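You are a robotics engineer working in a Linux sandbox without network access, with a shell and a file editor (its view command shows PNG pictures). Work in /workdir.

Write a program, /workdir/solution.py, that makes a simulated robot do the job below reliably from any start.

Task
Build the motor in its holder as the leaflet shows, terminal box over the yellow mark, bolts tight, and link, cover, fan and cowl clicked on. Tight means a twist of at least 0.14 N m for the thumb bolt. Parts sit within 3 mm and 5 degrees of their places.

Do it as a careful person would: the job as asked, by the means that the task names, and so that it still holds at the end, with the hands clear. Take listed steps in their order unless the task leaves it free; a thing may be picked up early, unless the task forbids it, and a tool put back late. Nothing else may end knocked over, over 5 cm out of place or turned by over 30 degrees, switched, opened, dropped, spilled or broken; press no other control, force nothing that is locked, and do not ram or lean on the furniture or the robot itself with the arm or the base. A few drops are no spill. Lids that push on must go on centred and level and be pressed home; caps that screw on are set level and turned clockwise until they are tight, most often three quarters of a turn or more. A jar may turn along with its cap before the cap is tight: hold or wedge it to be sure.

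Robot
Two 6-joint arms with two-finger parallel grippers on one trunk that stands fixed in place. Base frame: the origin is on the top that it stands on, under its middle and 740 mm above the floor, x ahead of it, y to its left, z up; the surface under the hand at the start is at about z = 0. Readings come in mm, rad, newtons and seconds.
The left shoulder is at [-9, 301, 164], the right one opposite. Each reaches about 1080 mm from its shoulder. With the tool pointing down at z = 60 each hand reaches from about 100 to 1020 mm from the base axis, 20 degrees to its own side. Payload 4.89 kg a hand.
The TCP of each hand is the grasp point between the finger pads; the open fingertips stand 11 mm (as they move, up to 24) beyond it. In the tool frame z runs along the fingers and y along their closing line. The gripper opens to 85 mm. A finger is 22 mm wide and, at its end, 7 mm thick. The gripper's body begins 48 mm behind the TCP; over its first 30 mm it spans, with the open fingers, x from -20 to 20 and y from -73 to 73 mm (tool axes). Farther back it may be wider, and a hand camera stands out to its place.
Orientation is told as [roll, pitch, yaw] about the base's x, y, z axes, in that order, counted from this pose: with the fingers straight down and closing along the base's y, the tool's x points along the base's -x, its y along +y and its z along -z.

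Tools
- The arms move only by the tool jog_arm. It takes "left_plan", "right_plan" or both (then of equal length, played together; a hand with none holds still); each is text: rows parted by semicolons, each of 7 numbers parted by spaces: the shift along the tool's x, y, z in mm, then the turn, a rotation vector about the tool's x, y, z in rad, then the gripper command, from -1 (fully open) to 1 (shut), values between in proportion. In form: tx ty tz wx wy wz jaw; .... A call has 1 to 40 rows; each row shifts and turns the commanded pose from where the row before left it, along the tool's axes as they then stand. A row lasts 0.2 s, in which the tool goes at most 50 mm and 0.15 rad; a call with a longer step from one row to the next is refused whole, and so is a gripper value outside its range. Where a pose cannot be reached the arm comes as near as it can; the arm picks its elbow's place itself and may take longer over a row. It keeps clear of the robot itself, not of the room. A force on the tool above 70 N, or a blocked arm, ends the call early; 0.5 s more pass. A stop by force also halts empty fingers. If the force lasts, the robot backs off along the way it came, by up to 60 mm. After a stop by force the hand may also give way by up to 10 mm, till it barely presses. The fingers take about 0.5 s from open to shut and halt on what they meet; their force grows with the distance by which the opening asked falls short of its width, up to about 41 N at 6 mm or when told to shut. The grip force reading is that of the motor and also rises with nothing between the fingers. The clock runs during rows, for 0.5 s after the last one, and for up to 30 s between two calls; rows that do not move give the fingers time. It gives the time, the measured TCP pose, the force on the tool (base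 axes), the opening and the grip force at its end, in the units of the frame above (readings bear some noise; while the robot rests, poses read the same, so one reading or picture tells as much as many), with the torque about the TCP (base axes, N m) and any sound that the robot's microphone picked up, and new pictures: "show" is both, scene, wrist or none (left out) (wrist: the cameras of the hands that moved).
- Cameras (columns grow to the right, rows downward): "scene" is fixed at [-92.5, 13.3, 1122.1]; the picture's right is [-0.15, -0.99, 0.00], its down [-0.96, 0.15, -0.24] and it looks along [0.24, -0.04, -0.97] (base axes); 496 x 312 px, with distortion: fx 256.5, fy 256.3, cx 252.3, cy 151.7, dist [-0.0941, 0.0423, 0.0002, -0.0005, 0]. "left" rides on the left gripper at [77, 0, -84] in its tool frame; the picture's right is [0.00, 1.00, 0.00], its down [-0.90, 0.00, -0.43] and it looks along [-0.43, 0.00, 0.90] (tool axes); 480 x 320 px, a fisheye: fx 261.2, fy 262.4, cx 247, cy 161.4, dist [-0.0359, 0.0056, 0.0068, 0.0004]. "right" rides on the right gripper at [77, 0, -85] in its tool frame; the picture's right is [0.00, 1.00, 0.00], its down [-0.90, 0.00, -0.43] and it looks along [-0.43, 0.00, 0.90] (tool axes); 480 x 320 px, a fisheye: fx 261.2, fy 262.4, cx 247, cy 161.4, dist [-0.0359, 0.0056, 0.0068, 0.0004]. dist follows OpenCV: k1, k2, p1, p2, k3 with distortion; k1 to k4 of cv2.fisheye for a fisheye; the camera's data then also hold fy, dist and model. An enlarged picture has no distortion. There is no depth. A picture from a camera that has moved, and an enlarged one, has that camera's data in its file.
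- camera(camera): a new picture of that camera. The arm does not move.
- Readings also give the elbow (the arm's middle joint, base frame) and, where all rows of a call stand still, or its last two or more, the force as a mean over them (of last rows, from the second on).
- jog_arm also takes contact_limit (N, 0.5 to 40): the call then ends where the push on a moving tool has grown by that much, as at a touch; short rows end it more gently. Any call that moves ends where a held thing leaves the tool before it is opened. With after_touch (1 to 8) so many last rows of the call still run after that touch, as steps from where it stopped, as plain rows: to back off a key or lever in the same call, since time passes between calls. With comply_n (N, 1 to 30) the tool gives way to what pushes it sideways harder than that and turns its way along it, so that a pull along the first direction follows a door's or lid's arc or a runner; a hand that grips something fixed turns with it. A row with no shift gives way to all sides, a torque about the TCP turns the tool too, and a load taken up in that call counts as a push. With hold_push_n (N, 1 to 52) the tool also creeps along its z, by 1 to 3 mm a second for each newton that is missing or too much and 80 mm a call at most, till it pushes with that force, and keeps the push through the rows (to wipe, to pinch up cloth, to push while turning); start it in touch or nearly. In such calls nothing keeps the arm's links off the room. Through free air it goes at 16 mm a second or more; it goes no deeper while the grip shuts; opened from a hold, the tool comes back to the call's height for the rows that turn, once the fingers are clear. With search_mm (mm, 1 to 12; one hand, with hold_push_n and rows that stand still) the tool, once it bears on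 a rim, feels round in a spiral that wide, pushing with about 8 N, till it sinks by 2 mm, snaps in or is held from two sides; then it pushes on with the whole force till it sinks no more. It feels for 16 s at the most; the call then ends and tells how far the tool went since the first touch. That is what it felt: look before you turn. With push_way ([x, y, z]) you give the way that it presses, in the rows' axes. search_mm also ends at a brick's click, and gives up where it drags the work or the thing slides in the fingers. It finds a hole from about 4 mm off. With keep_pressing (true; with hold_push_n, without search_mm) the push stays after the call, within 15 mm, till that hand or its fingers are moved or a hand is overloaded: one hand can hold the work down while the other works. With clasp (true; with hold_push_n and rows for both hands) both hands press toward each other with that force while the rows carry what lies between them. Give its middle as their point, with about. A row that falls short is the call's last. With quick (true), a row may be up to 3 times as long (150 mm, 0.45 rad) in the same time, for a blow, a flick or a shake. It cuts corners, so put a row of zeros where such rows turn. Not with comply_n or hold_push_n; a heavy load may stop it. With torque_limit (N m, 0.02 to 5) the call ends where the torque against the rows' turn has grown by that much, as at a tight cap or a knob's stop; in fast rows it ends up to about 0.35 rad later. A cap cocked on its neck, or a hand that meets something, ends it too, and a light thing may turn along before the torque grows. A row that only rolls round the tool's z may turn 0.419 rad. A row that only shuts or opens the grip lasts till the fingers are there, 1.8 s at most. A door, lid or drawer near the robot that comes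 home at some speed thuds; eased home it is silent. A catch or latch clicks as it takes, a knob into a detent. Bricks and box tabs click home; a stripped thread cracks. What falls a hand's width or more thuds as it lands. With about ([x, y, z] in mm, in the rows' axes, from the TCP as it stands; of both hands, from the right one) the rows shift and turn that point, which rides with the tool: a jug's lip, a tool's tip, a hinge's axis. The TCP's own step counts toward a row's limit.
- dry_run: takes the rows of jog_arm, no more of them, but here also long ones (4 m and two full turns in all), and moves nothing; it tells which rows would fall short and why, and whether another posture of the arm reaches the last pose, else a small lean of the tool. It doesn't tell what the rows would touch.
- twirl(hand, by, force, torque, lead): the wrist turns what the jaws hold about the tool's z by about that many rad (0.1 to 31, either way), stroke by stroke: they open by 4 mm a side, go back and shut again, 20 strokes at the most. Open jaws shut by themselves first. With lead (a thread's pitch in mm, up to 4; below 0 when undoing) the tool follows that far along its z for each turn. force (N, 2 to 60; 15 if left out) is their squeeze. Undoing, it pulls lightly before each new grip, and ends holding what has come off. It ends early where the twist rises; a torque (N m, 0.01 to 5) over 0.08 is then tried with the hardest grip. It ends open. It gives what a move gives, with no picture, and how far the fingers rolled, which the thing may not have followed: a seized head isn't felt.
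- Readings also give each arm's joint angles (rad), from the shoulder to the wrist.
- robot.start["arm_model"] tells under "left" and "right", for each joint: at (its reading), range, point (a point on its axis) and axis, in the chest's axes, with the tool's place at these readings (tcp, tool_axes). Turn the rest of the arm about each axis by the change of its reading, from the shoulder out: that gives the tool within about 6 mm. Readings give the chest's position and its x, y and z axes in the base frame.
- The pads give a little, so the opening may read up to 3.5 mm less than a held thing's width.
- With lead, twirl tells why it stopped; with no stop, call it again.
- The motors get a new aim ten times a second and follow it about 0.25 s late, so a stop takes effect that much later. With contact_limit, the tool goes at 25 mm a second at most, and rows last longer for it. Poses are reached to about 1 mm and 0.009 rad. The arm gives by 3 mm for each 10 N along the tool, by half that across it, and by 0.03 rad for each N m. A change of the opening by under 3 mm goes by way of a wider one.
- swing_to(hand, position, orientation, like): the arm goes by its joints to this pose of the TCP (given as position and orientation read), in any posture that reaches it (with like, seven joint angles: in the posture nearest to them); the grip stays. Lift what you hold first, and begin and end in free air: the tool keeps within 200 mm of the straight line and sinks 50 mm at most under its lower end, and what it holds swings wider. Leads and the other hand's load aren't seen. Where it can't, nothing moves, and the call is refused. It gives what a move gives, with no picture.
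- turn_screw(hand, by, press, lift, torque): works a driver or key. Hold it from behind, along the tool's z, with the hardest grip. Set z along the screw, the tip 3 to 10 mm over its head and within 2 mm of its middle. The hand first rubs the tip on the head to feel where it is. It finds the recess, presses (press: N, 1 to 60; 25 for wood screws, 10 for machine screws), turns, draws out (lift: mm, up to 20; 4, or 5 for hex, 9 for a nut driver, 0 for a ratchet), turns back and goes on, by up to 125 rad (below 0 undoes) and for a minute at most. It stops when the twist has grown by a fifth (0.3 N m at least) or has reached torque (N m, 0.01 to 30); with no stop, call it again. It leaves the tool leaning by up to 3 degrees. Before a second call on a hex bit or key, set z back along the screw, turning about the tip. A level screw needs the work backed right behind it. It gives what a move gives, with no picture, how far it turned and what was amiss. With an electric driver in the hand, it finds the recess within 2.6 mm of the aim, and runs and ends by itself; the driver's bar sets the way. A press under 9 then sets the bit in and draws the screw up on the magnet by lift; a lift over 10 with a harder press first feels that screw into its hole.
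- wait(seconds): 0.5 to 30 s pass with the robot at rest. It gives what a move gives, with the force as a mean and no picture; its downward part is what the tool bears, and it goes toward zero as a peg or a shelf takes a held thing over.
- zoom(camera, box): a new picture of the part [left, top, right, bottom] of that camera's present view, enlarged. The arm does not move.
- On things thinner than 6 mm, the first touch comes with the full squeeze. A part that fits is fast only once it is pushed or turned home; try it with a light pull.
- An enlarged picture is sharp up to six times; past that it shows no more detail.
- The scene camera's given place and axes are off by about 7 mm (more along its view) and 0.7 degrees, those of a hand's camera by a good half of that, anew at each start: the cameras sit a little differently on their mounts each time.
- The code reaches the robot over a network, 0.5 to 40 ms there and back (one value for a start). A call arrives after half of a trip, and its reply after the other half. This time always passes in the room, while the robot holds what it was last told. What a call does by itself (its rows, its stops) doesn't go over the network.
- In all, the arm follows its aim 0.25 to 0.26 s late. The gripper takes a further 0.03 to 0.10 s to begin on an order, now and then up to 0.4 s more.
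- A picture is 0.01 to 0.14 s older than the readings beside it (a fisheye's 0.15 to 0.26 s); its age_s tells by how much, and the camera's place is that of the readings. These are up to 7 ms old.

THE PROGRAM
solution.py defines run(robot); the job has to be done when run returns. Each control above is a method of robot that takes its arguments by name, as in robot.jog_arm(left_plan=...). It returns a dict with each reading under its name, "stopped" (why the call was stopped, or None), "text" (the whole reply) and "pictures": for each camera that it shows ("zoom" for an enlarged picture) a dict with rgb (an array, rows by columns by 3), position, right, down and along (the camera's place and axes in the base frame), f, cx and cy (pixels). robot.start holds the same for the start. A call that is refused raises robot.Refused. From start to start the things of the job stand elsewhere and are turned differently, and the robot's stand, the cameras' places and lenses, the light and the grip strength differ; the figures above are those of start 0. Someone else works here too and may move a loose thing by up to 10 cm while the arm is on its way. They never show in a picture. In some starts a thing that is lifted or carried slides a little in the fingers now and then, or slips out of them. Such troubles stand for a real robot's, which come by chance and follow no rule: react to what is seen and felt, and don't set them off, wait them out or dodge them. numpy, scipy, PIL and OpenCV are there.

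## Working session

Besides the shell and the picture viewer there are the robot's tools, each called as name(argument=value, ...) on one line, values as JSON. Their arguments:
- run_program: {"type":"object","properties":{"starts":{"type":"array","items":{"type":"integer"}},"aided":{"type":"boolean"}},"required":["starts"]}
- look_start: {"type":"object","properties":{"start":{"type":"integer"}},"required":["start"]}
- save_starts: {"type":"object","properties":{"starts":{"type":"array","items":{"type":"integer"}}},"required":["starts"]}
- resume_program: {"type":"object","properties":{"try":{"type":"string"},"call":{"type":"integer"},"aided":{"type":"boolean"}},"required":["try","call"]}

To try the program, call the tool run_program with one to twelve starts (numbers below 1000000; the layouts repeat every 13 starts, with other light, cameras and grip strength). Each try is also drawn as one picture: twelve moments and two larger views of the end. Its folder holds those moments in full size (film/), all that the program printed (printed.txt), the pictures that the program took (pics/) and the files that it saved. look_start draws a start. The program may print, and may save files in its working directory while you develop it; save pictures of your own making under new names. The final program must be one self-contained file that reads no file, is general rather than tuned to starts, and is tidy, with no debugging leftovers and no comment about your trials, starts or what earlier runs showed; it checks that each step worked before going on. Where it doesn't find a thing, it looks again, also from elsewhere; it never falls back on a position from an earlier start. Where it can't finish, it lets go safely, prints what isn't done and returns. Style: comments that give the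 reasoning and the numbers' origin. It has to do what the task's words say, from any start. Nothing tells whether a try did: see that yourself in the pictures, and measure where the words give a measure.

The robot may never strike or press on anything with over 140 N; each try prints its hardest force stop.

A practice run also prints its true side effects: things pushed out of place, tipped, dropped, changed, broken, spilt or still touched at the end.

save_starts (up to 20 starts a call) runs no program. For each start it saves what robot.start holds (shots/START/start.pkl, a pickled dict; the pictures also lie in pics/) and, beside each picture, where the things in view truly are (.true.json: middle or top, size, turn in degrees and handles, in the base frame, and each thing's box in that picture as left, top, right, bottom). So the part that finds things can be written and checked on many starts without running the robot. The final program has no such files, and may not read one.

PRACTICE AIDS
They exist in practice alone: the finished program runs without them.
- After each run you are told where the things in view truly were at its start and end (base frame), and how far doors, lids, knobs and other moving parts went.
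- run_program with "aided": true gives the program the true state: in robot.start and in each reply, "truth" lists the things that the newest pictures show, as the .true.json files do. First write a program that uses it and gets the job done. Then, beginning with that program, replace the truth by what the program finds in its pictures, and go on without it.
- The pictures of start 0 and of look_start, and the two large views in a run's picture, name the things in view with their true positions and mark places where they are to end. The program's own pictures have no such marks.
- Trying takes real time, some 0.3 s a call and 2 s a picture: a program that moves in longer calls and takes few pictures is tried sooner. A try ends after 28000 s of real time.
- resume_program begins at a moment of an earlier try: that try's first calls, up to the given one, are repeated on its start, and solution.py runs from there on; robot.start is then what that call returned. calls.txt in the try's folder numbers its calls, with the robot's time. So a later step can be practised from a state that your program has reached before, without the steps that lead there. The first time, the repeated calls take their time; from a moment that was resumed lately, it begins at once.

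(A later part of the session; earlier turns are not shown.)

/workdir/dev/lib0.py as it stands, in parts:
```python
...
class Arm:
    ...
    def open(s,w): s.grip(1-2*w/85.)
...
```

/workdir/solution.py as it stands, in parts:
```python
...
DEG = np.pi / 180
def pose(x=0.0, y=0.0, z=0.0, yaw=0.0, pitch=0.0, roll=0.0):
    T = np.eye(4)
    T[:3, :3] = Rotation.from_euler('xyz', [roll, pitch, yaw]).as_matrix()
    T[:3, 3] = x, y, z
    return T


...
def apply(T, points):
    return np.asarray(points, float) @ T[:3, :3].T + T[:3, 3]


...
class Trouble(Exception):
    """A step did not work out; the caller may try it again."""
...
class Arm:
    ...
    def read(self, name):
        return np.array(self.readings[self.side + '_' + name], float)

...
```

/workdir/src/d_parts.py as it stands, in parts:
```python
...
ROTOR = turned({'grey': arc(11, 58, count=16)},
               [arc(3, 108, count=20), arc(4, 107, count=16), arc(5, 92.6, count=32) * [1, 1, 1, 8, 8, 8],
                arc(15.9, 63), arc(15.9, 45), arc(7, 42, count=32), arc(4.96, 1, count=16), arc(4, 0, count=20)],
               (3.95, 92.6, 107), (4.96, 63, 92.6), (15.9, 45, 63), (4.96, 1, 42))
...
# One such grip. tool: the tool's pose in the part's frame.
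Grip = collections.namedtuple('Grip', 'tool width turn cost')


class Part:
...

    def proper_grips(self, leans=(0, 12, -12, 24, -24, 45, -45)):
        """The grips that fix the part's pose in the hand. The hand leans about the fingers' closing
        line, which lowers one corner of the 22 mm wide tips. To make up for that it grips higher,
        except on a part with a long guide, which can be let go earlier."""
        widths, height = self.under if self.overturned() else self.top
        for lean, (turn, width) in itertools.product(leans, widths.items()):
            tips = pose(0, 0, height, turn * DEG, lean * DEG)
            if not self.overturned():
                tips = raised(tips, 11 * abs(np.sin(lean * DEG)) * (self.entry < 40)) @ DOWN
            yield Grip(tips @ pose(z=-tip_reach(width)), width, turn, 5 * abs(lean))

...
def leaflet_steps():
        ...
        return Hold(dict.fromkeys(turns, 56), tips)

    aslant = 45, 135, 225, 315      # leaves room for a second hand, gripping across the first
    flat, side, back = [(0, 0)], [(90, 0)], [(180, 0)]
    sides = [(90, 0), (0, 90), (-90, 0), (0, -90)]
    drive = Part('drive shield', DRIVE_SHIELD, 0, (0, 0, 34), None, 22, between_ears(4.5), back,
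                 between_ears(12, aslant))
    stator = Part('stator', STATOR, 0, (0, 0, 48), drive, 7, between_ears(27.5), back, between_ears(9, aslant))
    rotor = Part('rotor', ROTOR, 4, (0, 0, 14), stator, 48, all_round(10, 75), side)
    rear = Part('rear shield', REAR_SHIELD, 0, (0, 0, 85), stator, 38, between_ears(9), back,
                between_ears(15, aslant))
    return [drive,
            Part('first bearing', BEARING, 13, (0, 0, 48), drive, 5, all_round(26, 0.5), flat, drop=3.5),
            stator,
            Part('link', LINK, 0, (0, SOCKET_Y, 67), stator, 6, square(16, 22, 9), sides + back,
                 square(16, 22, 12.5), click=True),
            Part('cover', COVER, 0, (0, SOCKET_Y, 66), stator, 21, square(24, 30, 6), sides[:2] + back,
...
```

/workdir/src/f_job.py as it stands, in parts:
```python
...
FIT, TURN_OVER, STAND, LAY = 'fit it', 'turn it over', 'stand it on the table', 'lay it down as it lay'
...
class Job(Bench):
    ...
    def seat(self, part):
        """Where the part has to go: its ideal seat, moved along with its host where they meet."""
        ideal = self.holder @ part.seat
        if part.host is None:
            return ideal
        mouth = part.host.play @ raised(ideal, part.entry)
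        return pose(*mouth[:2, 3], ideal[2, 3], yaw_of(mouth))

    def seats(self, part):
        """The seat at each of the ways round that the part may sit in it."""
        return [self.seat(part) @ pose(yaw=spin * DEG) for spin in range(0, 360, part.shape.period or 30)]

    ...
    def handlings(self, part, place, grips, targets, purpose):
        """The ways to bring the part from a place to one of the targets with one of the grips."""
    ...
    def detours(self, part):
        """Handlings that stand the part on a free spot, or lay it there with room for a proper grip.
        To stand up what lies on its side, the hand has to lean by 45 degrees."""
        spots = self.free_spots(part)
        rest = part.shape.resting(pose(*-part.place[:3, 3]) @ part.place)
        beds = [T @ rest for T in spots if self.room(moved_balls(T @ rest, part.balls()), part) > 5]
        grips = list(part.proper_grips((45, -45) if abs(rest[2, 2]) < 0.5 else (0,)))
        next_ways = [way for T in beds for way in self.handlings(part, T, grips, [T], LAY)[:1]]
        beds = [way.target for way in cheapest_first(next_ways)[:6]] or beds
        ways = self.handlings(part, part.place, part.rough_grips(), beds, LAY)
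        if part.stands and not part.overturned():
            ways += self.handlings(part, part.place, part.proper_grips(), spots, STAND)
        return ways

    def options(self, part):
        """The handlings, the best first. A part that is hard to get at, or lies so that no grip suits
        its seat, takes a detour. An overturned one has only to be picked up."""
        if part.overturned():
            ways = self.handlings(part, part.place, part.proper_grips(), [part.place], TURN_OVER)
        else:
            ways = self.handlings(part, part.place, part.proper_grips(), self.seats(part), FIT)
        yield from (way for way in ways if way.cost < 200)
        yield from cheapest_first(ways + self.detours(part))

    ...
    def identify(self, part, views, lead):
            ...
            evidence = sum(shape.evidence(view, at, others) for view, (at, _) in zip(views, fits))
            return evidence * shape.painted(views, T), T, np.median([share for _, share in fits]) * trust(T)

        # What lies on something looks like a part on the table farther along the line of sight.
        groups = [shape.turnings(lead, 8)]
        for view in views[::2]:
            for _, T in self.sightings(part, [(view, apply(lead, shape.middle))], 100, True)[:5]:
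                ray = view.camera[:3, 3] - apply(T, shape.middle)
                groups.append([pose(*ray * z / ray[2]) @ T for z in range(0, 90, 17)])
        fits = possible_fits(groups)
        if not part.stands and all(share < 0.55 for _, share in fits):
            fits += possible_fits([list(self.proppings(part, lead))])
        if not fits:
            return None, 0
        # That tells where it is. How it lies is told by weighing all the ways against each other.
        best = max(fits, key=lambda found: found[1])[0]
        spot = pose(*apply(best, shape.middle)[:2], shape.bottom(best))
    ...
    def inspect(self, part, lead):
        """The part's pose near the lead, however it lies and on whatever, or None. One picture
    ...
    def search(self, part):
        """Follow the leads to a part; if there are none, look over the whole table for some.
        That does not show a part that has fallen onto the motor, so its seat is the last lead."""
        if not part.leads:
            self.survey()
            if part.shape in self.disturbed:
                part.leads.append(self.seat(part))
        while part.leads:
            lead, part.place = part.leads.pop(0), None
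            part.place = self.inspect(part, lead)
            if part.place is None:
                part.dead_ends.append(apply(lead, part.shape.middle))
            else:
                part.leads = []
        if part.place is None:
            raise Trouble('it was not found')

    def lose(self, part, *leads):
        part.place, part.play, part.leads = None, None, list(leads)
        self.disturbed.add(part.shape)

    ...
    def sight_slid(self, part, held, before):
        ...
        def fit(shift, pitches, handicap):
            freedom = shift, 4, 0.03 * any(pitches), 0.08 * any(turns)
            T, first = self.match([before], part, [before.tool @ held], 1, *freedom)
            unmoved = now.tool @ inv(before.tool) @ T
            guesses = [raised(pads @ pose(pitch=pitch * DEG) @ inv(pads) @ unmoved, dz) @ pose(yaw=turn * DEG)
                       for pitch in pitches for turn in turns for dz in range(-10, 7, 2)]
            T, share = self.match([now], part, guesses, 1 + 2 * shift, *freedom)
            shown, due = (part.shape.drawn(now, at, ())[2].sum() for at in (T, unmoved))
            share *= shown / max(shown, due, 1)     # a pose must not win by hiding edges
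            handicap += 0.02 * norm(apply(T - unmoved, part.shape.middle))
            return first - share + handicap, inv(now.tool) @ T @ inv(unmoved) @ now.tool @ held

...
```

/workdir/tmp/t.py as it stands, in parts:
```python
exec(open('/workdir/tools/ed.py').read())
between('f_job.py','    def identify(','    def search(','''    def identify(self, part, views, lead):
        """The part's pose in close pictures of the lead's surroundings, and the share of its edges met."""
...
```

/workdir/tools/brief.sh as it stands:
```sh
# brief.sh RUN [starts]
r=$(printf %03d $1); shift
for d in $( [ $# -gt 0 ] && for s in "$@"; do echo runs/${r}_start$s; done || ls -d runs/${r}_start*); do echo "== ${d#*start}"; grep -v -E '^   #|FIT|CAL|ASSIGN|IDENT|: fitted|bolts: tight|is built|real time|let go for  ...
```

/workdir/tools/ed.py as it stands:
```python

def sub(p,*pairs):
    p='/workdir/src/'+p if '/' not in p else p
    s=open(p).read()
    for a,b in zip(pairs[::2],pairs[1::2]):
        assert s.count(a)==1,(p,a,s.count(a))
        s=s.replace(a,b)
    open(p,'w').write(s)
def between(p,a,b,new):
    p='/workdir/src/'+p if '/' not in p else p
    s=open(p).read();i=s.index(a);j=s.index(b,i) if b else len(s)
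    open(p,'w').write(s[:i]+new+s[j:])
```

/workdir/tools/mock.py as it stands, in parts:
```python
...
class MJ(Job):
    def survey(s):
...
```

```bash
cd /workdir && export OMP_NUM_THREADS=1 OPENBLAS_NUM_THREADS=1 && python - <<'E'
exec(open('tools/ed.py').read())
sub('f_job.py',
"for z in range(0, 90, 17)])","for z in range(0, 120, 17)])",
"""        its seat, takes a detour. An overturned one has only to be picked up.\"\"\"
""","""        its seat, takes a detour. An overturned one has only to be picked up. A hand that leans
        far meets the motor before a catch takes.\"\"\"
""",
"""            ways = self.handlings(part, part.place, part.proper_grips(), self.seats(part), FIT)
""","""            grips = part.proper_grips(SLIGHT if part.click else SLIGHT + STEEP)
            ways = self.handlings(part, part.place, grips, self.seats(part), FIT)
""",
"part.proper_grips((45, -45) if","part.proper_grips(STEEP if",
"""            return first - share + handicap,""","""            return first - share + handicap + (share < 0.1),""",
"""        That does not show a part that has fallen onto the motor, so its seat is the last lead.\"\"\"
""","""        That does not show a part that has fallen onto the motor, so its seat is the last lead.
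        If it stays hidden, a later part of the same kind is used first; it may come to light meanwhile.\"\"\"
""",
"""        if part.place is None:
            raise Trouble('it was not found')
""","""        if part.place is None:
            for twin in self.parts:
                if twin.shape is part.shape and twin.play is None and twin.place is not None:
                    part.leads = twin.leads or [twin.place]
                    self.lose(twin)
            raise Trouble('it was not found')
""")
sub('d_parts.py',
"(0, 0, 14), stator, 48,","(0, 0, 14), stator, 74,",
"""Grip = collections.namedtuple('Grip', 'tool width turn cost')
""","""Grip = collections.namedtuple('Grip', 'tool width turn cost')
SLIGHT, STEEP = (0, 12, -12, 24, -24), (45, -45)        # how the hand may lean on a part (degrees)
""",
"leans=(0, 12, -12, 24, -24, 45, -45)):","leans=SLIGHT + STEEP):",
"""        except on a part with a long guide, which can be let go earlier.\"\"\"
""","""        except on a part with a long guide, which can be let go earlier. A lying rotor would sag
        in the very corners of the pads, so they reach 5 mm past its axis.\"\"\"
""",
"""            tips = pose(0, 0, height, turn * DEG, lean * DEG)
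""","""            past = 5 * np.sign(lean) * (self.shape is ROTOR and lean in STEEP)
            tips = pose(0, 0, height, turn * DEG) @ pose(-past, pitch=lean * DEG)
""")
E
cat src/*.py > solution.py; (timeout 500 python tools/mock.py 0 2 4 6 8 10 12 | cut -c1-330) & (REST=1 timeout 500 python tools/mock.py 0 3 7 | cut -c1-520;REST=-1 timeout 500 python tools/mock.py 1 5 | cut -c1-520); wait
```

```text
0 rows 1820 leaf 78@39 cpu 14 4/10 4/10 shiL:0/14 beaR:23/15 staR:0/0 linR*:55/0 linR:0/29 covR:0/21 rotR:0/37 sleR:20/56 beaR:33/37 shiR:0/16 bolR:0/9 bolR:0/9 fanL:0/21 cowL:0/7 []
2 rows 1812 leaf 87@39 cpu 14 4/10 4/10 shiL:0/14 beaL:47/15 staL:0/0 linR*:86/0 linR:0/29 covR:0/21 rotR:0/37 sleR:20/56 beaR:33/37 shiR^12:2/5 bolR:0/9 bolR:0/9 fanL:0/21 cowL:0/7 []
4 rows 1712 leaf 71@92 cpu 12 4/10 4/10 shiL:13/14 beaR:23/15 staR:0/0 linR^12:0/32 covR:23/21 rotR:0/37 sleR:20/56 beaR:33/37 shiR^12:0/5 bolR:0/9 bolR:0/9 fanR:0/21 cowL:19/7 []
6 rows 1810 leaf 68@92 cpu 12 4/10 4/10 shiL^12:0/11 beaR:28/15 staR:0/0 linR:0/29 covR*:101/0 covR:0/21 rotR:0/37 sleR:20/56 beaR:33/37 shiR^12:0/5 bolR:0/9 bolR:0/9 fanL:0/21 cowL:0/7 []
8 rows 1714 leaf 72@359 cpu 12 4/10 4/10 shiR:0/14 beaR:23/15 staR:0/0 linR:102/29 covR:0/21 rotR:0/37 sleR:20/56 beaR:33/37 shiR:0/16 bolR:0/9 bolR:0/9 fanR:0/21 cowL:0/7 []
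10 rows 1723 leaf 90@47 cpu 14 4/10 4/10 shiL:0/14 beaR:23/15 staR:0/0 linR^12:0/32 covR:0/21 rotR:0/37 sleR:20/56 beaR:33/37 shiR:6/16 bolR:0/9 bolR:0/9 fanL:0/21 cowL:67/7 []
12 rows 1729 leaf 72@39 cpu 14 4/10 4/10 shiL:0/14 beaL:23/15 staL:0/0 linR:45/29 covR:0/21 rotR:0/37 sleR:20/56 beaR:33/37 shiR:0/16 bolR:0/9 bolR:0/9 fanL:0/21 cowL:0/7 []
0 rows 3115 leaf 44@27 cpu 35 4/10 4/10 shiL@^180:0/0 shiR:0/14 beaR:0/15 staR@^180:0/0 staL:0/0 linR~^90:48/0 linR*^45:0/0 linR:0/29 covR~^90:0/0 covR*^45:0/0 covR:0/21 rotR^45:1/30 sleR:0/56 beaR:0/31 shiR@^180:0/0 shiL:0/16 bolL^45:31/0 bolL^45:0/0 fanL@^180:0/0 fanR:0/21 cowR*^45:0/0 cowR:0/7 []
3 rows 3279 leaf 31@28 cpu 39 4/10 4/10 shiL@^180:8/3 shiR:0/14 beaR:0/15 staR@^180:0/0 staL:0/0 linL*^45:34/0 linL:0/29 covL*^45:0/0 covL:0/21 rotL~^90:0/0 rotR^45:0/30 sleR:0/56 beaR:0/31 shiL@^180:0/0 shiR:0/16 bolR~^84:20/0 bolR^45:0/0 bolR~^84:19/0 bolR^45:0/0 fanL@^180:0/0 fanR:0/21 cowR*^45:0/0 cowR:0/7 []
7 rows 3575 leaf 86@99 cpu 39 4/10 4/10 shiL@^168:0/0 shiR:0/14 beaR:0/15 staR@^180:0/0 staL:0/0 linL*^45:8/14 linL:0/29 covR~^90:23/0 covR~^90:0/0 covL*^45:0/0 covR:0/21 rotR~^90:0/0 rotR^45:0/30 sleR:0/56 beaR:0/31 shiR@^180:0/0 shiL:0/16 bolL~^84:39/0 bolL^45:5/0 bolL~^84:46/0 bolL^45:0/0 fanL@^180:0/0 fanR:0/21 cowL~^90:0/0 cowL*^45:0/0 cowL:0/7 []
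1 rows 3824 leaf 87@51 cpu 20 4/10 4/10 shiL@^180:0/0 shiR:0/14 beaR:0/15 staR@^180:0/0 staL:0/0 linR@^180:0/0 linL:0/29 covR@^180:0/0 covL:0/21 rotL~^90:0/0 rotL^45:32/30 sleL^45:0/49 beaR:0/31 shiR@^180:3/0 shiL:0/16 bolL@^180:0/0 bolR@^180:0/0 fanL@^180:4/1 fanR:0/21 cowL@^180:2/2 cowR:0/7 []
5 rows 3696 leaf 20@26 cpu 18 4/10 4/10 shiL@^180:0/0 shiR:0/14 beaR:0/15 staR@^180:0/0 staL:0/0 linL@^180:6/2 linR:0/29 covR@^180:0/0 covL:0/21 rotL^45:77/30 sleL^45:0/49 beaL:0/31 shiL@^180:0/0 shiR:0/16 bolL@^180:0/0 bolL@^180:0/0 fanL@^180:0/0 fanR:0/21 cowL@^168:19/19 cowR:0/7 []
```

```bash
cd /workdir && export OMP_NUM_THREADS=1 OPENBLAS_NUM_THREADS=1 && python - <<'E'
exec(open('tools/ed.py').read())
between('f_job.py',"    def search(self, part):","    def lose(self",'''    def search(self, part):
        """Follow the leads to a part; if there are none, look over the whole table for some.
        That does not show a part that has fallen onto the motor, so its seat is the last lead.
        If it stays hidden, its twin is fitted in its stead; it may come to light meanwhile."""
        twins = []
        if not part.leads:
            self.survey()
            twins = [p for p in self.parts if p.shape is part.shape and p.play is None]
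            if part.shape in self.disturbed:
                part.leads.append(self.seat(part))
        while part.leads:
            lead, part.place = part.leads.pop(0), None
            part.place = self.inspect(part, lead)
            if part.place is None:
                part.dead_ends.append(apply(lead, part.shape.middle))
            else:
                part.leads = []
        if part.place is None:
            for twin in twins:
                if twin.place is not None:
                    part.leads = twin.leads or [twin.place]
                    self.lose(twin)
            raise Trouble('it was not found')

''')
E
cat dev/dbg.py; SEED=300 python tools/mkdrop.py 38:3,5,9 40:5,1,4,10 45:1,3,7,9 39:4,5,12,10 41:3,8,6,11 42:5,9,7,0 43:4,10,2,12 44:3,5,8,9 && cat src/*.py > solution.py && timeout 200 python tools/mock.py 9 11 | cut -c1-300; cat src/*.py dev/hooks.py dev/drop.py dev/dbg.py > solution.py; python -c "import solution"
```

```text
# ---- development only ----
import sys as _sys, pickle as _pickle, time as _time
class _Rec:
    def __init__(s,robot):
        s._r=robot;s.start=robot.start;s.Refused=robot.Refused;s.n=0;s.f=open('log.pkl','wb');s.truth={}
        s._t(robot.start)
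    def _t(s,r):
        if 'truth' in r: s.truth=r['truth']
    def __getattr__(s,name):
        def f(**k):
            r=getattr(s._r,name)(**k);s.n+=1;s._t(r)
            q=dict(r)
            if q.get('pictures'):
                q['pictures']={c:dict(p,rgb=cv2.imencode('.png',np.asarray(p['rgb'],np.uint8))[1]) for c,p in q['pictures'].items()}
            _pickle.dump((s.n,name,k,q),s.f);s.f.flush()
            side=k.get('hand') or ('left' if 'left_plan' in k else 'right')
            if side+'_position' in r:
                ex=' | '.join(l[:150] for l in r['text'].split('\n') if not l.startswith(('left_','right_','chest','clock','pictures','left joints','right joints','force stops')))
                print('   #%d %.0fs %s %s'%(s.n,r['clock'],name[:5],side[0]),r[side+'_position'],r[side+'_orientation'],'F',r.get(side+'_mean force',r[side+'_force']),'T',r[side+'_ft_torque'],'w',r[side+'_grip_width'],r[side+'_gripper_force'],{a:b for a,b in k.items() if 'plan' not in a} or '',ex)
            else: print('   #%d %s'%(s.n,name),k if name!='dry_run' else r['text'][:150])
            return r
        return f
_run=run
def run(robot):
    real=_sys.stdout
    _sys.stdout=open("out.txt","w",buffering=1)
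    np.set_printoptions(precision=2,suppress=True,linewidth=200)
    t=_time.time()
    try: _run(_Rec(robot))
    finally:
        print('real time %.0f cpu %.0f'%(_time.time()-t,_time.process_time()))
        _sys.stdout=real
        print(''.join([l for l in open('out.txt') if not l.startswith(' ')][-6:])[-700:])
{(-93.9, -0.5, 836.2): (338, [3, 5, 9]), (-106.9, -75.0, 1105.0): (340, [5, 1, 4, 10]), (-56.5, -68.7, 1107.7): (345, [1, 3, 7, 9]), (-124.1, -80.1, 1168.2): (339, [4, 5, 12, 10]), (-99.8, -0.5, 831.5): (341, [3, 8, 6, 11]), (-103.3, -3.2, 829.1): (342, [5, 9, 7, 0]), (-175.2, -141.2, 1106.8): (343, [4, 10, 2, 12]), (-398.6, -35.3, 1452.3): (344, [3, 5, 8, 9])}
9 rows 1742 leaf 56@92 cpu 12 4/10 4/10 shiL:0/14 beaR:23/15 staR:0/0 linR:0/29 covR:0/21 rotR:0/37 sleR:20/56 beaR:33/37 shiR:4/16 bolR:0/9 bolR:0/9 fanR:0/21 cowL:25/7 []
11 rows 1807 leaf 30@39 cpu 12 4/10 4/10 shiL:0/14 beaL:23/15 staL:9/0 linL:33/29 covL:0/21 rotL:1/37 sleL^12:26/53 beaL:73/37 shiR:0/16 bolL:0/9 bolR:0/9 fanR:0/21 cowR:0/7 []
```

run_program(starts=[38,39,40,41,42,43,44,45], aided=true)

```text
start 38: the program ran to its end; ended at 2192 s after 942 calls; force stops 0; side effects: none; picture: runs/041_start38/film.png
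truly, at the start (base frame, mm): drive shield middle [35.0, 127.0, 9.0], turned -66.0 degrees; ball bearing middle [270.0, 216.0, 17.0], turned -72.0 degrees; small stator middle [172.0, 156.0, 20.0], turned -95.0 degrees; rotor middle [268.0, -234.0, 58.0], turned -83.0 degrees; spacer sleeve middle [369.0, 248.0, 18.0], turned -72.0 degrees; ball bearing middle [319.0, 232.0, 17.0], turned -72.0 degrees; rear shield middle [14.0, -116.0, 13.0], turned -106.0 degrees; thumb bolt middle [261.0, -179.0, 42.0], turned -83.0 degrees; thumb bolt middle [275.0, -290.0, 42.0], turned -83.0 degrees; delta link middle [64.0, 267.0, 10.0], turned -50.0 degrees; terminal cover middle [162.0, 267.0, 13.0], turned -123.0 degrees; fan middle [165.0, -213.0, 9.0], turned -103.0 degrees; fan cowl middle [66.0, -247.0, 13.0], turned -66.0 degrees; safety goggles middle [528.0, -490.0, 37.0], turned -105.0 degrees; leaflet middle [459.0, -98.0, 133.0], turned -96.0 degrees
truly, at the end (base frame, mm): drive shield middle [198.0, -30.0, 43.0], turned -90.0 degrees; ball bearing middle [198.0, -30.0, 92.0], turned -39.0 degrees; small stator middle [185.0, -30.0, 68.0], turned -89.0 degrees; rotor middle [198.0, -29.0, 68.0], turned 47.0 degrees; spacer sleeve middle [199.0, -29.0, 83.0], turned -73.0 degrees; ball bearing middle [198.0, -29.0, 52.0], turned -60.0 degrees; rear shield middle [198.0, -30.0, 97.0], turned -90.0 degrees; thumb bolt middle [198.0, -70.0, 82.0], turned -114.0 degrees; thumb bolt middle [198.0, 10.0, 82.0], turned -112.0 degrees; terminal cover middle [157.0, -30.0, 79.0], turned -89.0 degrees; fan middle [198.0, -29.0, 115.0], turned -133.0 degrees; fan cowl middle [198.0, -30.0, 117.0], turned -66.0 degrees; leaflet middle [461.0, -98.0, 133.0], turned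 -96.0 degrees; drilled block middle [268.0, -234.0, 17.0], turned -83.0 degrees; bearing plate middle [319.0, 232.0, 9.0], turned -72.0 degrees
second bolt: fitted
bolts: tight
fan: fitted
cowl: fitted
The motor is built.
real time 4371 cpu 1174

start 39: the program ran to its end; ended at 1430 s after 743 calls; force stops 0; side effects: none; picture: runs/041_start39/film.png
truly, at the start (base frame, mm): drive shield middle [79.0, 100.0, 9.0], turned -81.0 degrees; ball bearing middle [273.0, 279.0, 17.0], turned -101.0 degrees; small stator middle [214.0, 134.0, 20.0], turned -71.0 degrees; rotor middle [343.0, -231.0, 58.0], turned -91.0 degrees; spacer sleeve middle [376.0, 260.0, 18.0], turned -101.0 degrees; ball bearing middle [324.0, 270.0, 17.0], turned -101.0 degrees; rear shield middle [74.0, -129.0, 13.0], turned -110.0 degrees; thumb bolt middle [344.0, -175.0, 42.0], turned -91.0 degrees; thumb bolt middle [342.0, -287.0, 42.0], turned -91.0 degrees; terminal cover middle [123.0, 265.0, 13.0], turned -126.0 degrees; fan middle [186.0, -231.0, 9.0], turned -96.0 degrees; fan cowl middle [232.0, -339.0, 13.0], turned -60.0 degrees; leaflet middle [515.0, -84.0, 133.0], turned -87.0 degrees; safety goggles middle [528.0, -490.0, 37.0], turned -105.0 degrees
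truly, at the end (base frame, mm): drive shield middle [198.0, -30.0, 43.0], turned -90.0 degrees; ball bearing middle [198.0, -30.0, 52.0], turned -96.0 degrees; small stator middle [186.0, -29.0, 68.0], turned -90.0 degrees; rotor middle [198.0, -29.0, 68.0], turned -64.0 degrees; spacer sleeve middle [198.0, -29.0, 83.0], turned -95.0 degrees; ball bearing middle [198.0, -30.0, 92.0], turned -100.0 degrees; rear shield middle [198.0, -30.0, 97.0], turned -90.0 degrees; thumb bolt middle [198.0, -70.0, 82.0], turned 166.0 degrees; thumb bolt middle [198.0, 10.0, 82.0], turned -153.0 degrees; terminal cover middle [157.0, -29.0, 79.0], turned -90.0 degrees; fan middle [198.0, -29.0, 115.0], turned -96.0 degrees; fan cowl middle [198.0, -30.0, 117.0], turned -147.0 degrees; drilled block middle [343.0, -231.0, 17.0], turned -91.0 degrees; leaflet middle [515.0, -84.0, 133.0], turned -87.0 degrees; bearing plate middle [324.0, 270.0, 9.0], turned -101.0 degrees
fan: fitted
cowl: let go for practice
cowl: it was not found
cowl: fitted
The motor is built.
real time 3083 cpu 543

start 40: the program ran to its end; ended at 1606 s after 656 calls; force stops 0; side effects: motor hood on the floor; picture: runs/041_start40/film.png
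truly, at the start (base frame, mm): drive shield middle [9.0, 135.0, 9.0], turned -91.0 degrees; ball bearing middle [221.0, 331.0, 17.0], turned -79.0 degrees; small stator middle [291.0, 198.0, 20.0], turned -80.0 degrees; rotor middle [288.0, -152.0, 58.0], turned -108.0 degrees; spacer sleeve middle [323.0, 350.0, 18.0], turned -79.0 degrees; ball bearing middle [272.0, 340.0, 17.0], turned -79.0 degrees; rear shield middle [29.0, -140.0, 13.0], turned -86.0 degrees; thumb bolt middle [305.0, -99.0, 42.0], turned -108.0 degrees; thumb bolt middle [271.0, -206.0, 42.0], turned -108.0 degrees; delta link middle [159.0, 206.0, 10.0], turned -79.0 degrees; terminal cover middle [74.0, 211.0, 13.0], turned -99.0 degrees; fan middle [99.0, -171.0, 9.0], turned -93.0 degrees; fan cowl middle [183.0, -325.0, 13.0], turned -63.0 degrees; safety goggles middle [528.0, -440.0, 37.0], turned -105.0 degrees; leaflet middle [508.0, 61.0, 133.0], turned -96.0 degrees; drilled block middle [288.0, -152.0, 17.0], turned -108.0 degrees
truly, at the end (base frame, mm): drive shield middle [198.0, 20.0, 43.0], turned -90.0 degrees; ball bearing middle [198.0, 20.0, 52.0], turned 17.0 degrees; small stator middle [186.0, 20.0, 68.0], turned -90.0 degrees; rotor middle [288.0, -152.0, 58.0], turned -108.0 degrees; spacer sleeve middle [323.0, 351.0, 18.0], turned -81.0 degrees; ball bearing middle [272.0, 342.0, 17.0], turned -81.0 degrees; rear shield middle [29.0, -140.0, 13.0], turned -86.0 degrees; thumb bolt middle [305.0, -99.0, 42.0], turned -108.0 degrees; thumb bolt middle [271.0, -206.0, 42.0], turned -108.0 degrees; delta link middle [157.0, 20.0, 77.0], turned -89.0 degrees; fan middle [99.0, -171.0, 9.0], turned -93.0 degrees; fan cowl middle [183.0, -325.0, 13.0], turned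 -63.0 degrees; drilled block middle [288.0, -152.0, 17.0], turned -108.0 degrees; leaflet middle [508.0, 61.0, 133.0], turned -96.0 degrees
cover: the right arm has no room to look
cover: the other hand missed it
cover: it was not found
Stopped: the cover could not be fitted.
Not done: fitting the cover, fitting the rotor, fitting the sleeve, fitting the second bearing, fitting the rear shield, fitting the first bolt, fitting the second bolt, fitting the fan, fitting the cowl, tightening the bolts.
real time 2920 cpu 779

start 41: the program ran to its end; ended at 846 s after 393 calls; force stops 0; side effects: none; picture: runs/041_start41/film.png
truly, at the start (base frame, mm): drive shield middle [5.0, 111.0, 9.0], turned -87.0 degrees; ball bearing middle [280.0, 269.0, 17.0], turned -75.0 degrees; small stator middle [187.0, 140.0, 20.0], turned -55.0 degrees; rotor middle [306.0, -216.0, 58.0], turned -106.0 degrees; spacer sleeve middle [381.0, 295.0, 18.0], turned -75.0 degrees; ball bearing middle [330.0, 282.0, 17.0], turned -75.0 degrees; rear shield middle [28.0, -182.0, 13.0], turned -113.0 degrees; thumb bolt middle [322.0, -162.0, 42.0], turned -106.0 degrees; thumb bolt middle [290.0, -270.0, 42.0], turned -106.0 degrees; delta link middle [123.0, 303.0, 10.0], turned -51.0 degrees; terminal cover middle [144.0, 248.0, 13.0], turned -73.0 degrees; fan middle [131.0, -174.0, 9.0], turned -76.0 degrees; fan cowl middle [239.0, -375.0, 13.0], turned -94.0 degrees; leaflet middle [514.0, -26.0, 133.0], turned -92.0 degrees; safety goggles middle [528.0, -490.0, 37.0], turned -105.0 degrees; drilled block middle [306.0, -216.0, 17.0], turned -106.0 degrees
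truly, at the end (base frame, mm): drive shield middle [198.0, -30.0, 43.0], turned -90.0 degrees; ball bearing middle [198.0, -30.0, 52.0], turned -75.0 degrees; small stator middle [186.0, -31.0, 68.0], turned -90.0 degrees; rotor middle [306.0, -216.0, 58.0], turned -106.0 degrees; spacer sleeve middle [381.0, 295.0, 18.0], turned -75.0 degrees; ball bearing middle [330.0, 282.0, 17.0], turned -75.0 degrees; rear shield middle [28.0, -182.0, 13.0], turned -113.0 degrees; thumb bolt middle [322.0, -162.0, 42.0], turned -106.0 degrees; thumb bolt middle [290.0, -270.0, 42.0], turned -106.0 degrees; delta link middle [258.0, 120.0, 8.0], turned 30.0 degrees; terminal cover middle [144.0, 248.0, 13.0], turned -73.0 degrees; fan middle [131.0, -174.0, 9.0], turned -76.0 degrees; fan cowl middle [239.0, -375.0, 13.0], turned -94.0 degrees; bearing plate middle [330.0, 282.0, 9.0], turned -75.0 degrees; leaflet middle [514.0, -26.0, 133.0], turned -92.0 degrees; drilled block middle [306.0, -216.0, 17.0], turned -106.0 degrees
link: it is not where it was seen
link: let go for practice
link: it was not found
Stopped: the link could not be fitted.
Not done: fitting the link, fitting the cover, fitting the rotor, fitting the sleeve, fitting the second bearing, fitting the rear shield, fitting the first bolt, fitting the second bolt, fitting the fan, fitting the cowl, tightening the bolts.
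real time 2014 cpu 548

start 42: the program ran to its end; ended at 1300 s after 691 calls; force stops 0; side effects: none; picture: runs/041_start42/film.png
truly, at the start (base frame, mm): drive shield middle [33.0, 140.0, 9.0], turned -96.0 degrees; ball bearing middle [228.0, 260.0, 17.0], turned -95.0 degrees; small stator middle [214.0, 134.0, 20.0], turned -64.0 degrees; rotor middle [324.0, -218.0, 58.0], turned -99.0 degrees; spacer sleeve middle [331.0, 251.0, 18.0], turned -95.0 degrees; ball bearing middle [279.0, 255.0, 17.0], turned -95.0 degrees; rear shield middle [43.0, -215.0, 13.0], turned -70.0 degrees; thumb bolt middle [333.0, -163.0, 42.0], turned -99.0 degrees; thumb bolt middle [315.0, -273.0, 42.0], turned -99.0 degrees; delta link middle [63.0, 248.0, 10.0], turned -93.0 degrees; terminal cover middle [124.0, 221.0, 13.0], turned -78.0 degrees; fan middle [168.0, -205.0, 9.0], turned -108.0 degrees; fan cowl middle [214.0, -317.0, 13.0], turned -56.0 degrees; leaflet middle [512.0, 2.0, 133.0], turned -96.0 degrees; safety goggles middle [528.0, -490.0, 37.0], turned -105.0 degrees; drilled block middle [324.0, -218.0, 17.0], turned -99.0 degrees
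truly, at the end (base frame, mm): drive shield middle [198.0, -30.0, 43.0], turned 90.0 degrees; ball bearing middle [-38.0, 28.0, 4.0], turned 180.0 degrees; small stator middle [186.0, -30.0, 68.0], turned -90.0 degrees; rotor middle [198.0, -30.0, 68.0], turned -138.0 degrees; spacer sleeve middle [198.0, -31.0, 83.0], turned -89.0 degrees; ball bearing middle [198.0, -30.0, 52.0], turned -94.0 degrees; rear shield middle [43.0, -215.0, 13.0], turned -70.0 degrees; thumb bolt middle [333.0, -163.0, 42.0], turned -99.0 degrees; thumb bolt middle [315.0, -273.0, 42.0], turned -99.0 degrees; terminal cover middle [157.0, -30.0, 79.0], turned -90.0 degrees; fan middle [168.0, -205.0, 9.0], turned -108.0 degrees; fan cowl middle [214.0, -317.0, 13.0], turned -56.0 degrees; drilled block middle [324.0, -218.0, 17.0], turned -99.0 degrees; leaflet middle [512.0, 2.0, 133.0], turned -96.0 degrees; bearing plate middle [279.0, 255.0, 9.0], turned -95.0 degrees
second bearing: it was not found
second bearing: it was not found
second bearing: it was not found
Stopped: the second bearing could not be fitted.
Not done: fitting the second bearing, fitting the rear shield, fitting the first bolt, fitting the second bolt, fitting the fan, fitting the cowl, tightening the bolts.
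real time 2303 cpu 417

start 43: the program ran to its end; ended at 1214 s after 648 calls; force stops 0; side effects: none; picture: runs/041_start43/film.png
truly, at the start (base frame, mm): drive shield middle [99.0, 143.0, 9.0], turned -77.0 degrees; ball bearing middle [223.0, 240.0, 17.0], turned -85.0 degrees; small stator middle [280.0, 119.0, 20.0], turned -76.0 degrees; rotor middle [351.0, -135.0, 58.0], turned -64.0 degrees; spacer sleeve middle [326.0, 249.0, 18.0], turned -85.0 degrees; ball bearing middle [274.0, 244.0, 17.0], turned -85.0 degrees; rear shield middle [20.0, -174.0, 13.0], turned -86.0 degrees; thumb bolt middle [327.0, -85.0, 42.0], turned -64.0 degrees; thumb bolt middle [376.0, -186.0, 42.0], turned -64.0 degrees; delta link middle [11.0, 184.0, 10.0], turned -48.0 degrees; terminal cover middle [39.0, 249.0, 13.0], turned -82.0 degrees; fan middle [205.0, -178.0, 9.0], turned -74.0 degrees; fan cowl middle [133.0, -292.0, 13.0], turned -92.0 degrees; leaflet middle [531.0, -22.0, 133.0], turned -89.0 degrees; safety goggles middle [528.0, -490.0, 37.0], turned -105.0 degrees; drilled block middle [351.0, -135.0, 17.0], turned -64.0 degrees
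truly, at the end (base frame, mm): drive shield middle [198.0, -30.0, 43.0], turned -89.0 degrees; ball bearing middle [197.0, -30.0, 92.0], turned -81.0 degrees; small stator middle [185.0, -30.0, 68.0], turned -89.0 degrees; rotor middle [197.0, -31.0, 68.0], turned -59.0 degrees; spacer sleeve middle [197.0, -30.0, 83.0], turned -75.0 degrees; ball bearing middle [198.0, -30.0, 52.0], turned -86.0 degrees; rear shield middle [198.0, -30.0, 97.0], turned -90.0 degrees; thumb bolt middle [197.0, 10.0, 82.0], turned -117.0 degrees; thumb bolt middle [198.0, -70.0, 82.0], turned -131.0 degrees; terminal cover middle [157.0, -31.0, 79.0], turned -89.0 degrees; fan middle [197.0, -31.0, 115.0], turned -79.0 degrees; fan cowl middle [198.0, -30.0, 117.0], turned -57.0 degrees; drilled block middle [351.0, -135.0, 17.0], turned -64.0 degrees; leaflet middle [531.0, -22.0, 133.0], turned -89.0 degrees; bearing plate middle [274.0, 244.0, 9.0], turned -85.0 degrees
bolts: tight
fan: fitted
cowl: let go for practice
cowl: fitted
The motor is built.
real time 2447 cpu 360

start 44: the program ran to its end; ended at 1260 s after 655 calls; force stops 0; side effects: none; picture: runs/041_start44/film.png
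truly, at the start (base frame, mm): drive shield middle [115.0, 101.0, 9.0], turned -64.0 degrees; ball bearing middle [249.0, 248.0, 17.0], turned -66.0 degrees; small stator middle [247.0, 118.0, 20.0], turned -85.0 degrees; rotor middle [253.0, -204.0, 58.0], turned -76.0 degrees; spacer sleeve middle [344.0, 290.0, 18.0], turned -66.0 degrees; ball bearing middle [297.0, 269.0, 17.0], turned -66.0 degrees; rear shield middle [36.0, -200.0, 13.0], turned -78.0 degrees; thumb bolt middle [239.0, -150.0, 42.0], turned -76.0 degrees; thumb bolt middle [266.0, -258.0, 42.0], turned -76.0 degrees; delta link middle [18.0, 145.0, 10.0], turned -103.0 degrees; terminal cover middle [115.0, 259.0, 13.0], turned -86.0 degrees; fan middle [156.0, -214.0, 9.0], turned -54.0 degrees; fan cowl middle [175.0, -349.0, 13.0], turned -61.0 degrees; leaflet middle [478.0, -57.0, 133.0], turned -77.0 degrees; safety goggles middle [528.0, -490.0, 37.0], turned -105.0 degrees; drilled block middle [253.0, -204.0, 17.0], turned -76.0 degrees
truly, at the end (base frame, mm): drive shield middle [198.0, -30.0, 43.0], turned -90.0 degrees; ball bearing middle [197.0, -31.0, 92.0], turned -64.0 degrees; small stator middle [185.0, -30.0, 68.0], turned -90.0 degrees; rotor middle [197.0, -30.0, 68.0], turned 97.0 degrees; spacer sleeve middle [197.0, -30.0, 83.0], turned -67.0 degrees; ball bearing middle [197.0, -30.0, 52.0], turned -63.0 degrees; rear shield middle [197.0, -30.0, 97.0], turned -90.0 degrees; thumb bolt middle [198.0, 10.0, 82.0], turned -15.0 degrees; thumb bolt middle [198.0, -70.0, 82.0], turned -98.0 degrees; terminal cover middle [157.0, -30.0, 79.0], turned 90.0 degrees; fan middle [197.0, -30.0, 115.0], turned -53.0 degrees; fan cowl middle [197.0, -30.0, 117.0],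 turned -30.0 degrees; drilled block middle [253.0, -205.0, 17.0], turned -75.0 degrees; leaflet middle [479.0, -57.0, 133.0], turned -77.0 degrees; bearing plate middle [297.0, 269.0, 9.0], turned -66.0 degrees
second bolt: fitted
bolts: tight
fan: fitted
cowl: fitted
The motor is built.
real time 2815 cpu 474

start 45: the program ran to its end; ended at 1211 s after 661 calls; force stops 0; side effects: none; picture: runs/041_start45/film.png
truly, at the start (base frame, mm): drive shield middle [25.0, 166.0, 9.0], turned -109.0 degrees; ball bearing middle [191.0, 340.0, 17.0], turned -87.0 degrees; small stator middle [207.0, 181.0, 20.0], turned -73.0 degrees; rotor middle [348.0, -92.0, 58.0], turned -82.0 degrees; spacer sleeve middle [295.0, 345.0, 18.0], turned -87.0 degrees; ball bearing middle [243.0, 342.0, 17.0], turned -87.0 degrees; rear shield middle [13.0, -171.0, 13.0], turned -104.0 degrees; thumb bolt middle [340.0, -36.0, 42.0], turned -82.0 degrees; thumb bolt middle [355.0, -147.0, 42.0], turned -82.0 degrees; terminal cover middle [86.0, 292.0, 13.0], turned -81.0 degrees; fan middle [120.0, -172.0, 9.0], turned -127.0 degrees; fan cowl middle [234.0, -317.0, 13.0], turned -89.0 degrees; leaflet middle [504.0, -1.0, 133.0], turned -88.0 degrees; safety goggles middle [528.0, -440.0, 37.0], turned -105.0 degrees; drilled block middle [347.0, -92.0, 17.0], turned -82.0 degrees
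truly, at the end (base frame, mm): drive shield middle [198.0, 20.0, 43.0], turned -90.0 degrees; ball bearing middle [197.0, 20.0, 52.0], turned -83.0 degrees; small stator middle [185.0, 20.0, 68.0], turned -90.0 degrees; rotor middle [197.0, 20.0, 68.0], turned -76.0 degrees; spacer sleeve middle [197.0, 20.0, 83.0], turned -69.0 degrees; ball bearing middle [197.0, 20.0, 92.0], turned -51.0 degrees; rear shield middle [197.0, 20.0, 97.0], turned -90.0 degrees; thumb bolt middle [197.0, 60.0, 82.0], turned -54.0 degrees; thumb bolt middle [198.0, -20.0, 82.0], turned -105.0 degrees; terminal cover middle [157.0, 20.0, 79.0], turned -90.0 degrees; fan middle [197.0, 20.0, 115.0], turned -127.0 degrees; fan cowl middle [197.0, 20.0, 117.0], turned -89.0 degrees; drilled block middle [347.0, -92.0, 17.0], turned -82.0 degrees; leaflet middle [504.0, -1.0, 133.0], turned -88.0 degrees; bearing plate middle [243.0, 343.0, 9.0], turned -88.0 degrees
second bolt: fitted
bolts: tight
fan: fitted
cowl: fitted
The motor is built.
real time 2650 cpu 408
```

```bash
cd /workdir; bash tools/brief.sh 41 40 41 42 38
```

```text
== 40
 TESTDROP first bearing row 1 of 13 [218.43 302.37 100. ]
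 INSPECT first bearing lead [215. 274. 4.] -> ([210.2,290.7,8.2],20) true [([211,291,8],162),([272,341,17],0)]
 CHOOSE first bearing right 60 lean 20 drop 0 cost 4 7
first bearing: it is not in the fingers (0 mm)
 INSPECT first bearing lead [210. 290. 8.] -> ([205.9,293.4,8.3],21) true [([206,293,8],160),([271,341,17],0)]
 CHOOSE first bearing right 150 lean 21 drop 0 cost 27 11
first bearing: it is not in the fingers (0 mm)
 INSPECT first bearing lead [206. 293. 8.] -> ([196.1,289.9,7.7],18) true [([197,290,7],164),([271,341,17],0)]
 CHOOSE first bearing right 240 lean 18 drop 0 cost 11 9
first bearing: it is not in the fingers (0.1 mm)
 INSPECT first bearing lead [197. 290. 8.] -> ([194.8,294.4,7.8],18) true [([195,294,7],163),([272,342,17],0)]
 CHOOSE first bearing right 180 lean 18 drop 0 cost 15 9
first bearing: it is not in the fingers (0 mm)
 INSPECT first bearing lead [195. 294. 8.] -> ([196,296.1,8],19) true [([196,296,8],162),([272,342,17],0)]
 CHOOSE first bearing right 120 lean 19 drop 0 cost 13 11
first bearing: it is not in the fingers (0 mm)
 INSPECT first bearing lead [196. 295. 8.] -> ([196.2,296,8],19) true [([196,296,8],162),([272,342,17],0)]
 CHOOSE first bearing right 210 lean 19 drop 0 cost 19 9
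first bearing: it is not in the fingers (0.1 mm)
 INSPECT first bearing lead [196. 296. 8.] -> ([197.5,275.6,4.1],0) true [([198,276,4],180),([272,342,17],0)]
 TESTDROP cover row 7 of 10 [136.03 67.74 126.47]
 INSPECT cover lead [146. 42. 12.] -> ([153.3,19.7,33.1],90) true [([-1301,486,-725],90)]
 CHOOSE cover right 180 LAY w30 lean 0 drop 4.8 cost 46 0
cover: it is not where it was seen
cover: the right arm has no room to look
 INSPECT cover lead [318. 138. 12.] -> False true [([-1301,486,-725],90)]
 INSPECT cover lead [316. 471. 15.] -> False true [([-1301,486,-725],90)]
 INSPECT cover lead [156. 20. 78.] -> False true [([-1301,486,-725],90)]
cover: it was not found
 INSPECT cover lead [238. -6. 15.] -> False true [([-1301,486,-725],90)]
 INSPECT cover lead [236. 46. 15.] -> False true [([-1301,486,-725],90)]
cover: the right arm has no room to look
 INSPECT cover lead [156. 20. 78.] -> False true [([-1301,486,-725],90)]
cover: it was not found
 INSPECT cover lead [212. 311. 12.] -> False true [([-1301,486,-725],90)]
 INSPECT cover lead [200. 81. 12.] -> False true [([-1301,486,-725],90)]
 INSPECT cover lead [172. 2. 12.] -> False true [([-1301,486,-725],90)]
 INSPECT cover lead [156. 20. 78.] -> False true [([-1301,486,-725],90)]
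cover: it was not found
cover: the right arm has no room to look
 INSPECT cover lead [ 284. -205. 12.] -> False true [([-1301,486,-725],90)]
 INSPECT cover lead [232. 81. 15.] -> False true [([-1301,486,-725],90)]
 INSPECT cover lead [156. 20. 78.] -> ([154.8,21.1,56.9],174) true [([-1301,486,-725],90)]
 CHOOSE cover right 90 OVER lean 6 drop 0 cost 44 44
cover: the other hand missed it
 INSPECT cover lead [154. 20. 54.] -> False true [([-1301,486,-725],90)]
cover: it was not found
Stopped: the cover could not be fitted.
Not done: fitting the cover,fitting the rotor,fitting the sleeve,fitting the second bearing,fitting the rear shield,fitting the first bolt,fitting the second bolt,fitting
== 41
 CHOOSE link right 180 STAND lean 12 drop 0 cost 52 0
link: it is not where it was seen
 INSPECT link lead [302. -34. 8.] -> ([302,-33.7,8.1],90) true [([303,-34,8],90)]
 CHOOSE link left 20 LAY w22 lean 0 drop 10 cost 0 0
 INSPECT link lead [257. 120. 8.] -> ([255.1,119.8,8],89) true [([256,120,8],90)]
 CHOOSE link left 270 STAND lean 44 drop 0 cost 0 0
 TESTDROP link row 24 of 27 [160.61 -24.06 140. ]
 INSPECT link lead [157. -31. 77.] -> False true [([86,86,8],90)]
 INSPECT link lead [258. 120. 10.] -> False true [([86,86,8],90)]
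link: it was not found
 INSPECT link lead [85. 86. 8.] -> ([85.4,86.1,8],90) true [([86,86,8],90)]
 CHOOSE link right 170 LAY w19 lean 0 drop 20.3 cost 3 0
 INSPECT link lead [257. 120. 8.] -> ([256.7,120.7,8.1],90) true [([257,120,8],90)]
 CHOOSE link right 120 LAY w22 lean 0 drop 10 cost 0 0
 INSPECT link lead [257. 120. 8.] -> ([257.7,119.6,8.1],90) true [([258,119,8],90)]
 CHOOSE link right 30 LAY w19 lean 0 drop 20.3 cost 0 0
 INSPECT link lead [257. 120. 8.] -> ([257.1,120.1,8],90) true [([257,120,8],90)]
 CHOOSE link right 150 LAY w26 lean 0 drop 20.2 cost 0 0
Stopped: the link could not be fitted.
Not done: fitting the link,fitting the cover,fitting the rotor,fitting the sleeve,fitting the second bearing,fitting the rear shield,fitting the first bolt,fitting the se
== 42
 TESTDROP drive shield row 8 of 11 [177.47 -8.47 100. ]
 INSPECT drive shield lead [198. -30. 43.] -> False true [([75,-5,9],180)]
 INSPECT drive shield lead [ 33. 140. 9.] -> False true [([75,-5,9],180)]
drive shield: it was not found
 INSPECT drive shield lead [75. -5. 9.] -> ([74.9,-4.2,9.2],179) true [([75,-5,9],180)]
 CHOOSE drive shield right 315 OVER lean 12 drop 0 cost 64 64
drive shield: the other hand missed it
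 INSPECT drive shield lead [77. -3. 12.] -> ([85.1,-6,9.1],180) true [([85,-6,9],180)]
 CHOOSE drive shield right 135 OVER lean 12 drop 0 cost 6 6
 INSPECT stator lead [225. 141. 20.] -> ([225.4,140,20.1],0) true [([214,134,20],0)]
 TESTDROP rotor row 5 of 9 [ 245. -100.48 188.13]
 INSPECT rotor lead [230. -77. 54.] -> ([243.1,-116.6,17.4],78) true [([243,-117,17],79)]
 CHOOSE rotor right 120 LAY w31 lean 0 drop 32.2 cost 2 0
 INSPECT rotor lead [258. 120. 17.] -> ([257.3,123.8,16],89) true [([257,123,16],90)]
 CHOOSE rotor right 0 lean 44 drop 7.8 cost 15 30
 TESTDROP second bearing row 7 of 11 [207.08 56.46 143.89]
 INSPECT second bearing lead [205. 28. 4.] -> False true [([-38,28,4],0),([198,-30,52],0)]
 INSPECT second bearing lead [227. 260. 17.] -> False true [([-38,28,4],0),([198,-30,52],0)]
second bearing: it was not found
 INSPECT second bearing lead [198. -31. 92.] -> False true [([-38,28,4],0),([198,-30,52],0)]
second bearing: it was not found
 INSPECT second bearing lead [198. -31. 92.] -> False true [([-38,28,4],0),([198,-30,52],0)]
second bearing: it was not found
 INSPECT second bearing lead [198. -31. 92.] -> False true [([-38,28,4],0),([198,-30,52],0)]
second bearing: it was not found
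 INSPECT second bearing lead [198. -31. 92.] -> False true [([-38,28,4],0),([198,-30,52],0)]
second bearing: it was not found
 INSPECT second bearing lead [198. -31. 92.] -> False true [([-38,28,4],0),([198,-30,52],0)]
second bearing: it was not found
 INSPECT second bearing lead [198. -31. 92.] -> False true [([-38,28,4],0),([198,-30,52],0)]
second bearing: it was not found
 INSPECT second bearing lead [198. -31. 92.] -> False true [([-38,28,4],0),([198,-30,52],0)]
second bearing: it was not found
 INSPECT second bearing lead [198. -31. 92.] -> False true [([-38,28,4],0),([198,-30,52],0)]
second bearing: it was not found
Stopped: the second bearing could not be fitted.
Not done: fitting the second bearing,fitting the rear shield,fitting the first bolt,fitting the second bolt,fitting the fan,fitting the cowl,tightening the bolts.
== 38
 TESTDROP link row 11 of 22 [158.97 26.4 140. ]
 INSPECT link lead [171. 3. 10.] -> False true [([166,88,8],90)]
 INSPECT link lead [ 64. 267. 10.] -> False true [([166,88,8],90)]
link: it was not found
 INSPECT link lead [162. 86. 10.] -> ([166,88.5,8.3],90) true [([166,88,8],90)]
 CHOOSE link left 100 LAY w19 lean 0 drop 20.3 cost 0 0
 INSPECT link lead [218. 120. 8.] -> ([218,120.3,8],90) true [([218,120,8],90)]
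 CHOOSE link left 270 STAND lean 45 drop 0 cost 0 0
 TESTDROP rotor row 7 of 10 [215.69 -81.7 203.68]
 INSPECT rotor lead [208. -56. 54.] -> False true [([354,-50,16],90)]
 INSPECT rotor lead [ 268. -234. 58.] -> False true [([354,-50,16],90)]
rotor: it was not found
 INSPECT rotor lead [ 178. -211. 58.] -> False true [([354,-50,16],90)]
 INSPECT rotor lead [235. -98. 58.] -> False true [([354,-50,16],90)]
 INSPECT rotor lead [149. -58. 16.] -> False true [([354,-50,16],90)]
 INSPECT rotor lead [198. -31. 68.] -> ([196.2,-37.5,89.8],90) true [([354,-50,16],90)]
 CHOOSE rotor left -60 LAY w36 lean 0 drop 39.5 cost 49 0
rotor: it is not where it was seen
 INSPECT rotor lead [351. -51. 16.] -> ([354.2,-50.1,15.9],90) true [([354,-50,16],90)]
 CHOOSE rotor right 90 LAY w10 lean 0 drop 4 cost 44 0
 INSPECT rotor lead [218. 120. 16.] -> ([217.7,120,15.9],90) true [([218,120,16],90)]
 CHOOSE rotor right 0 lean 46 drop 7.8 cost 0 30
 TESTDROP first bolt row 6 of 11 [225.36 -71.57 220. ]
 INSPECT first bolt lead [217. -43. 38.] -> False true [([221,-53,83],2),([275,-290,42],0)]
 INSPECT first bolt lead [ 261. -179. 43.] -> False true [([221,-53,83],2),([275,-290,42],0)]
first bolt: it was not found
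 INSPECT first bolt lead [ 276. -290. 42.] -> ([275.3,-289.6,42.7],0) true [([221,-53,83],2),([275,-290,42],0)]
 INSPECT second bolt lead [229. -81. 42.] -> False true [([221,-53,83],2),([198,10,86],0)]
 INSPECT second bolt lead [270. 218. 38.] -> False true [([221,-53,83],2),([198,10,86],0)]
 INSPECT second bolt lead [369. 250. 38.] -> False true [([221,-53,83],2),([198,10,86],0)]
second bolt: it was not found
 INSPECT second bolt lead [304. 230. 42.] -> False true [([221,-53,83],2),([198,10,86],0)]
 INSPECT second bolt lead [234. -86. 7.] -> False true [([221,-53,83],2),([198,10,86],0)]
 INSPECT second bolt lead [ 232. -130. 38.] -> False true [([221,-53,83],2),([198,10,86],0)]
 INSPECT second bolt lead [198. -70. 86.] -> ([220.5,-53,83],2) true [([221,-53,83],2),([198,10,86],0)]
 CHOOSE second bolt right 120 lean 14 drop 2.3 cost 53 0
```

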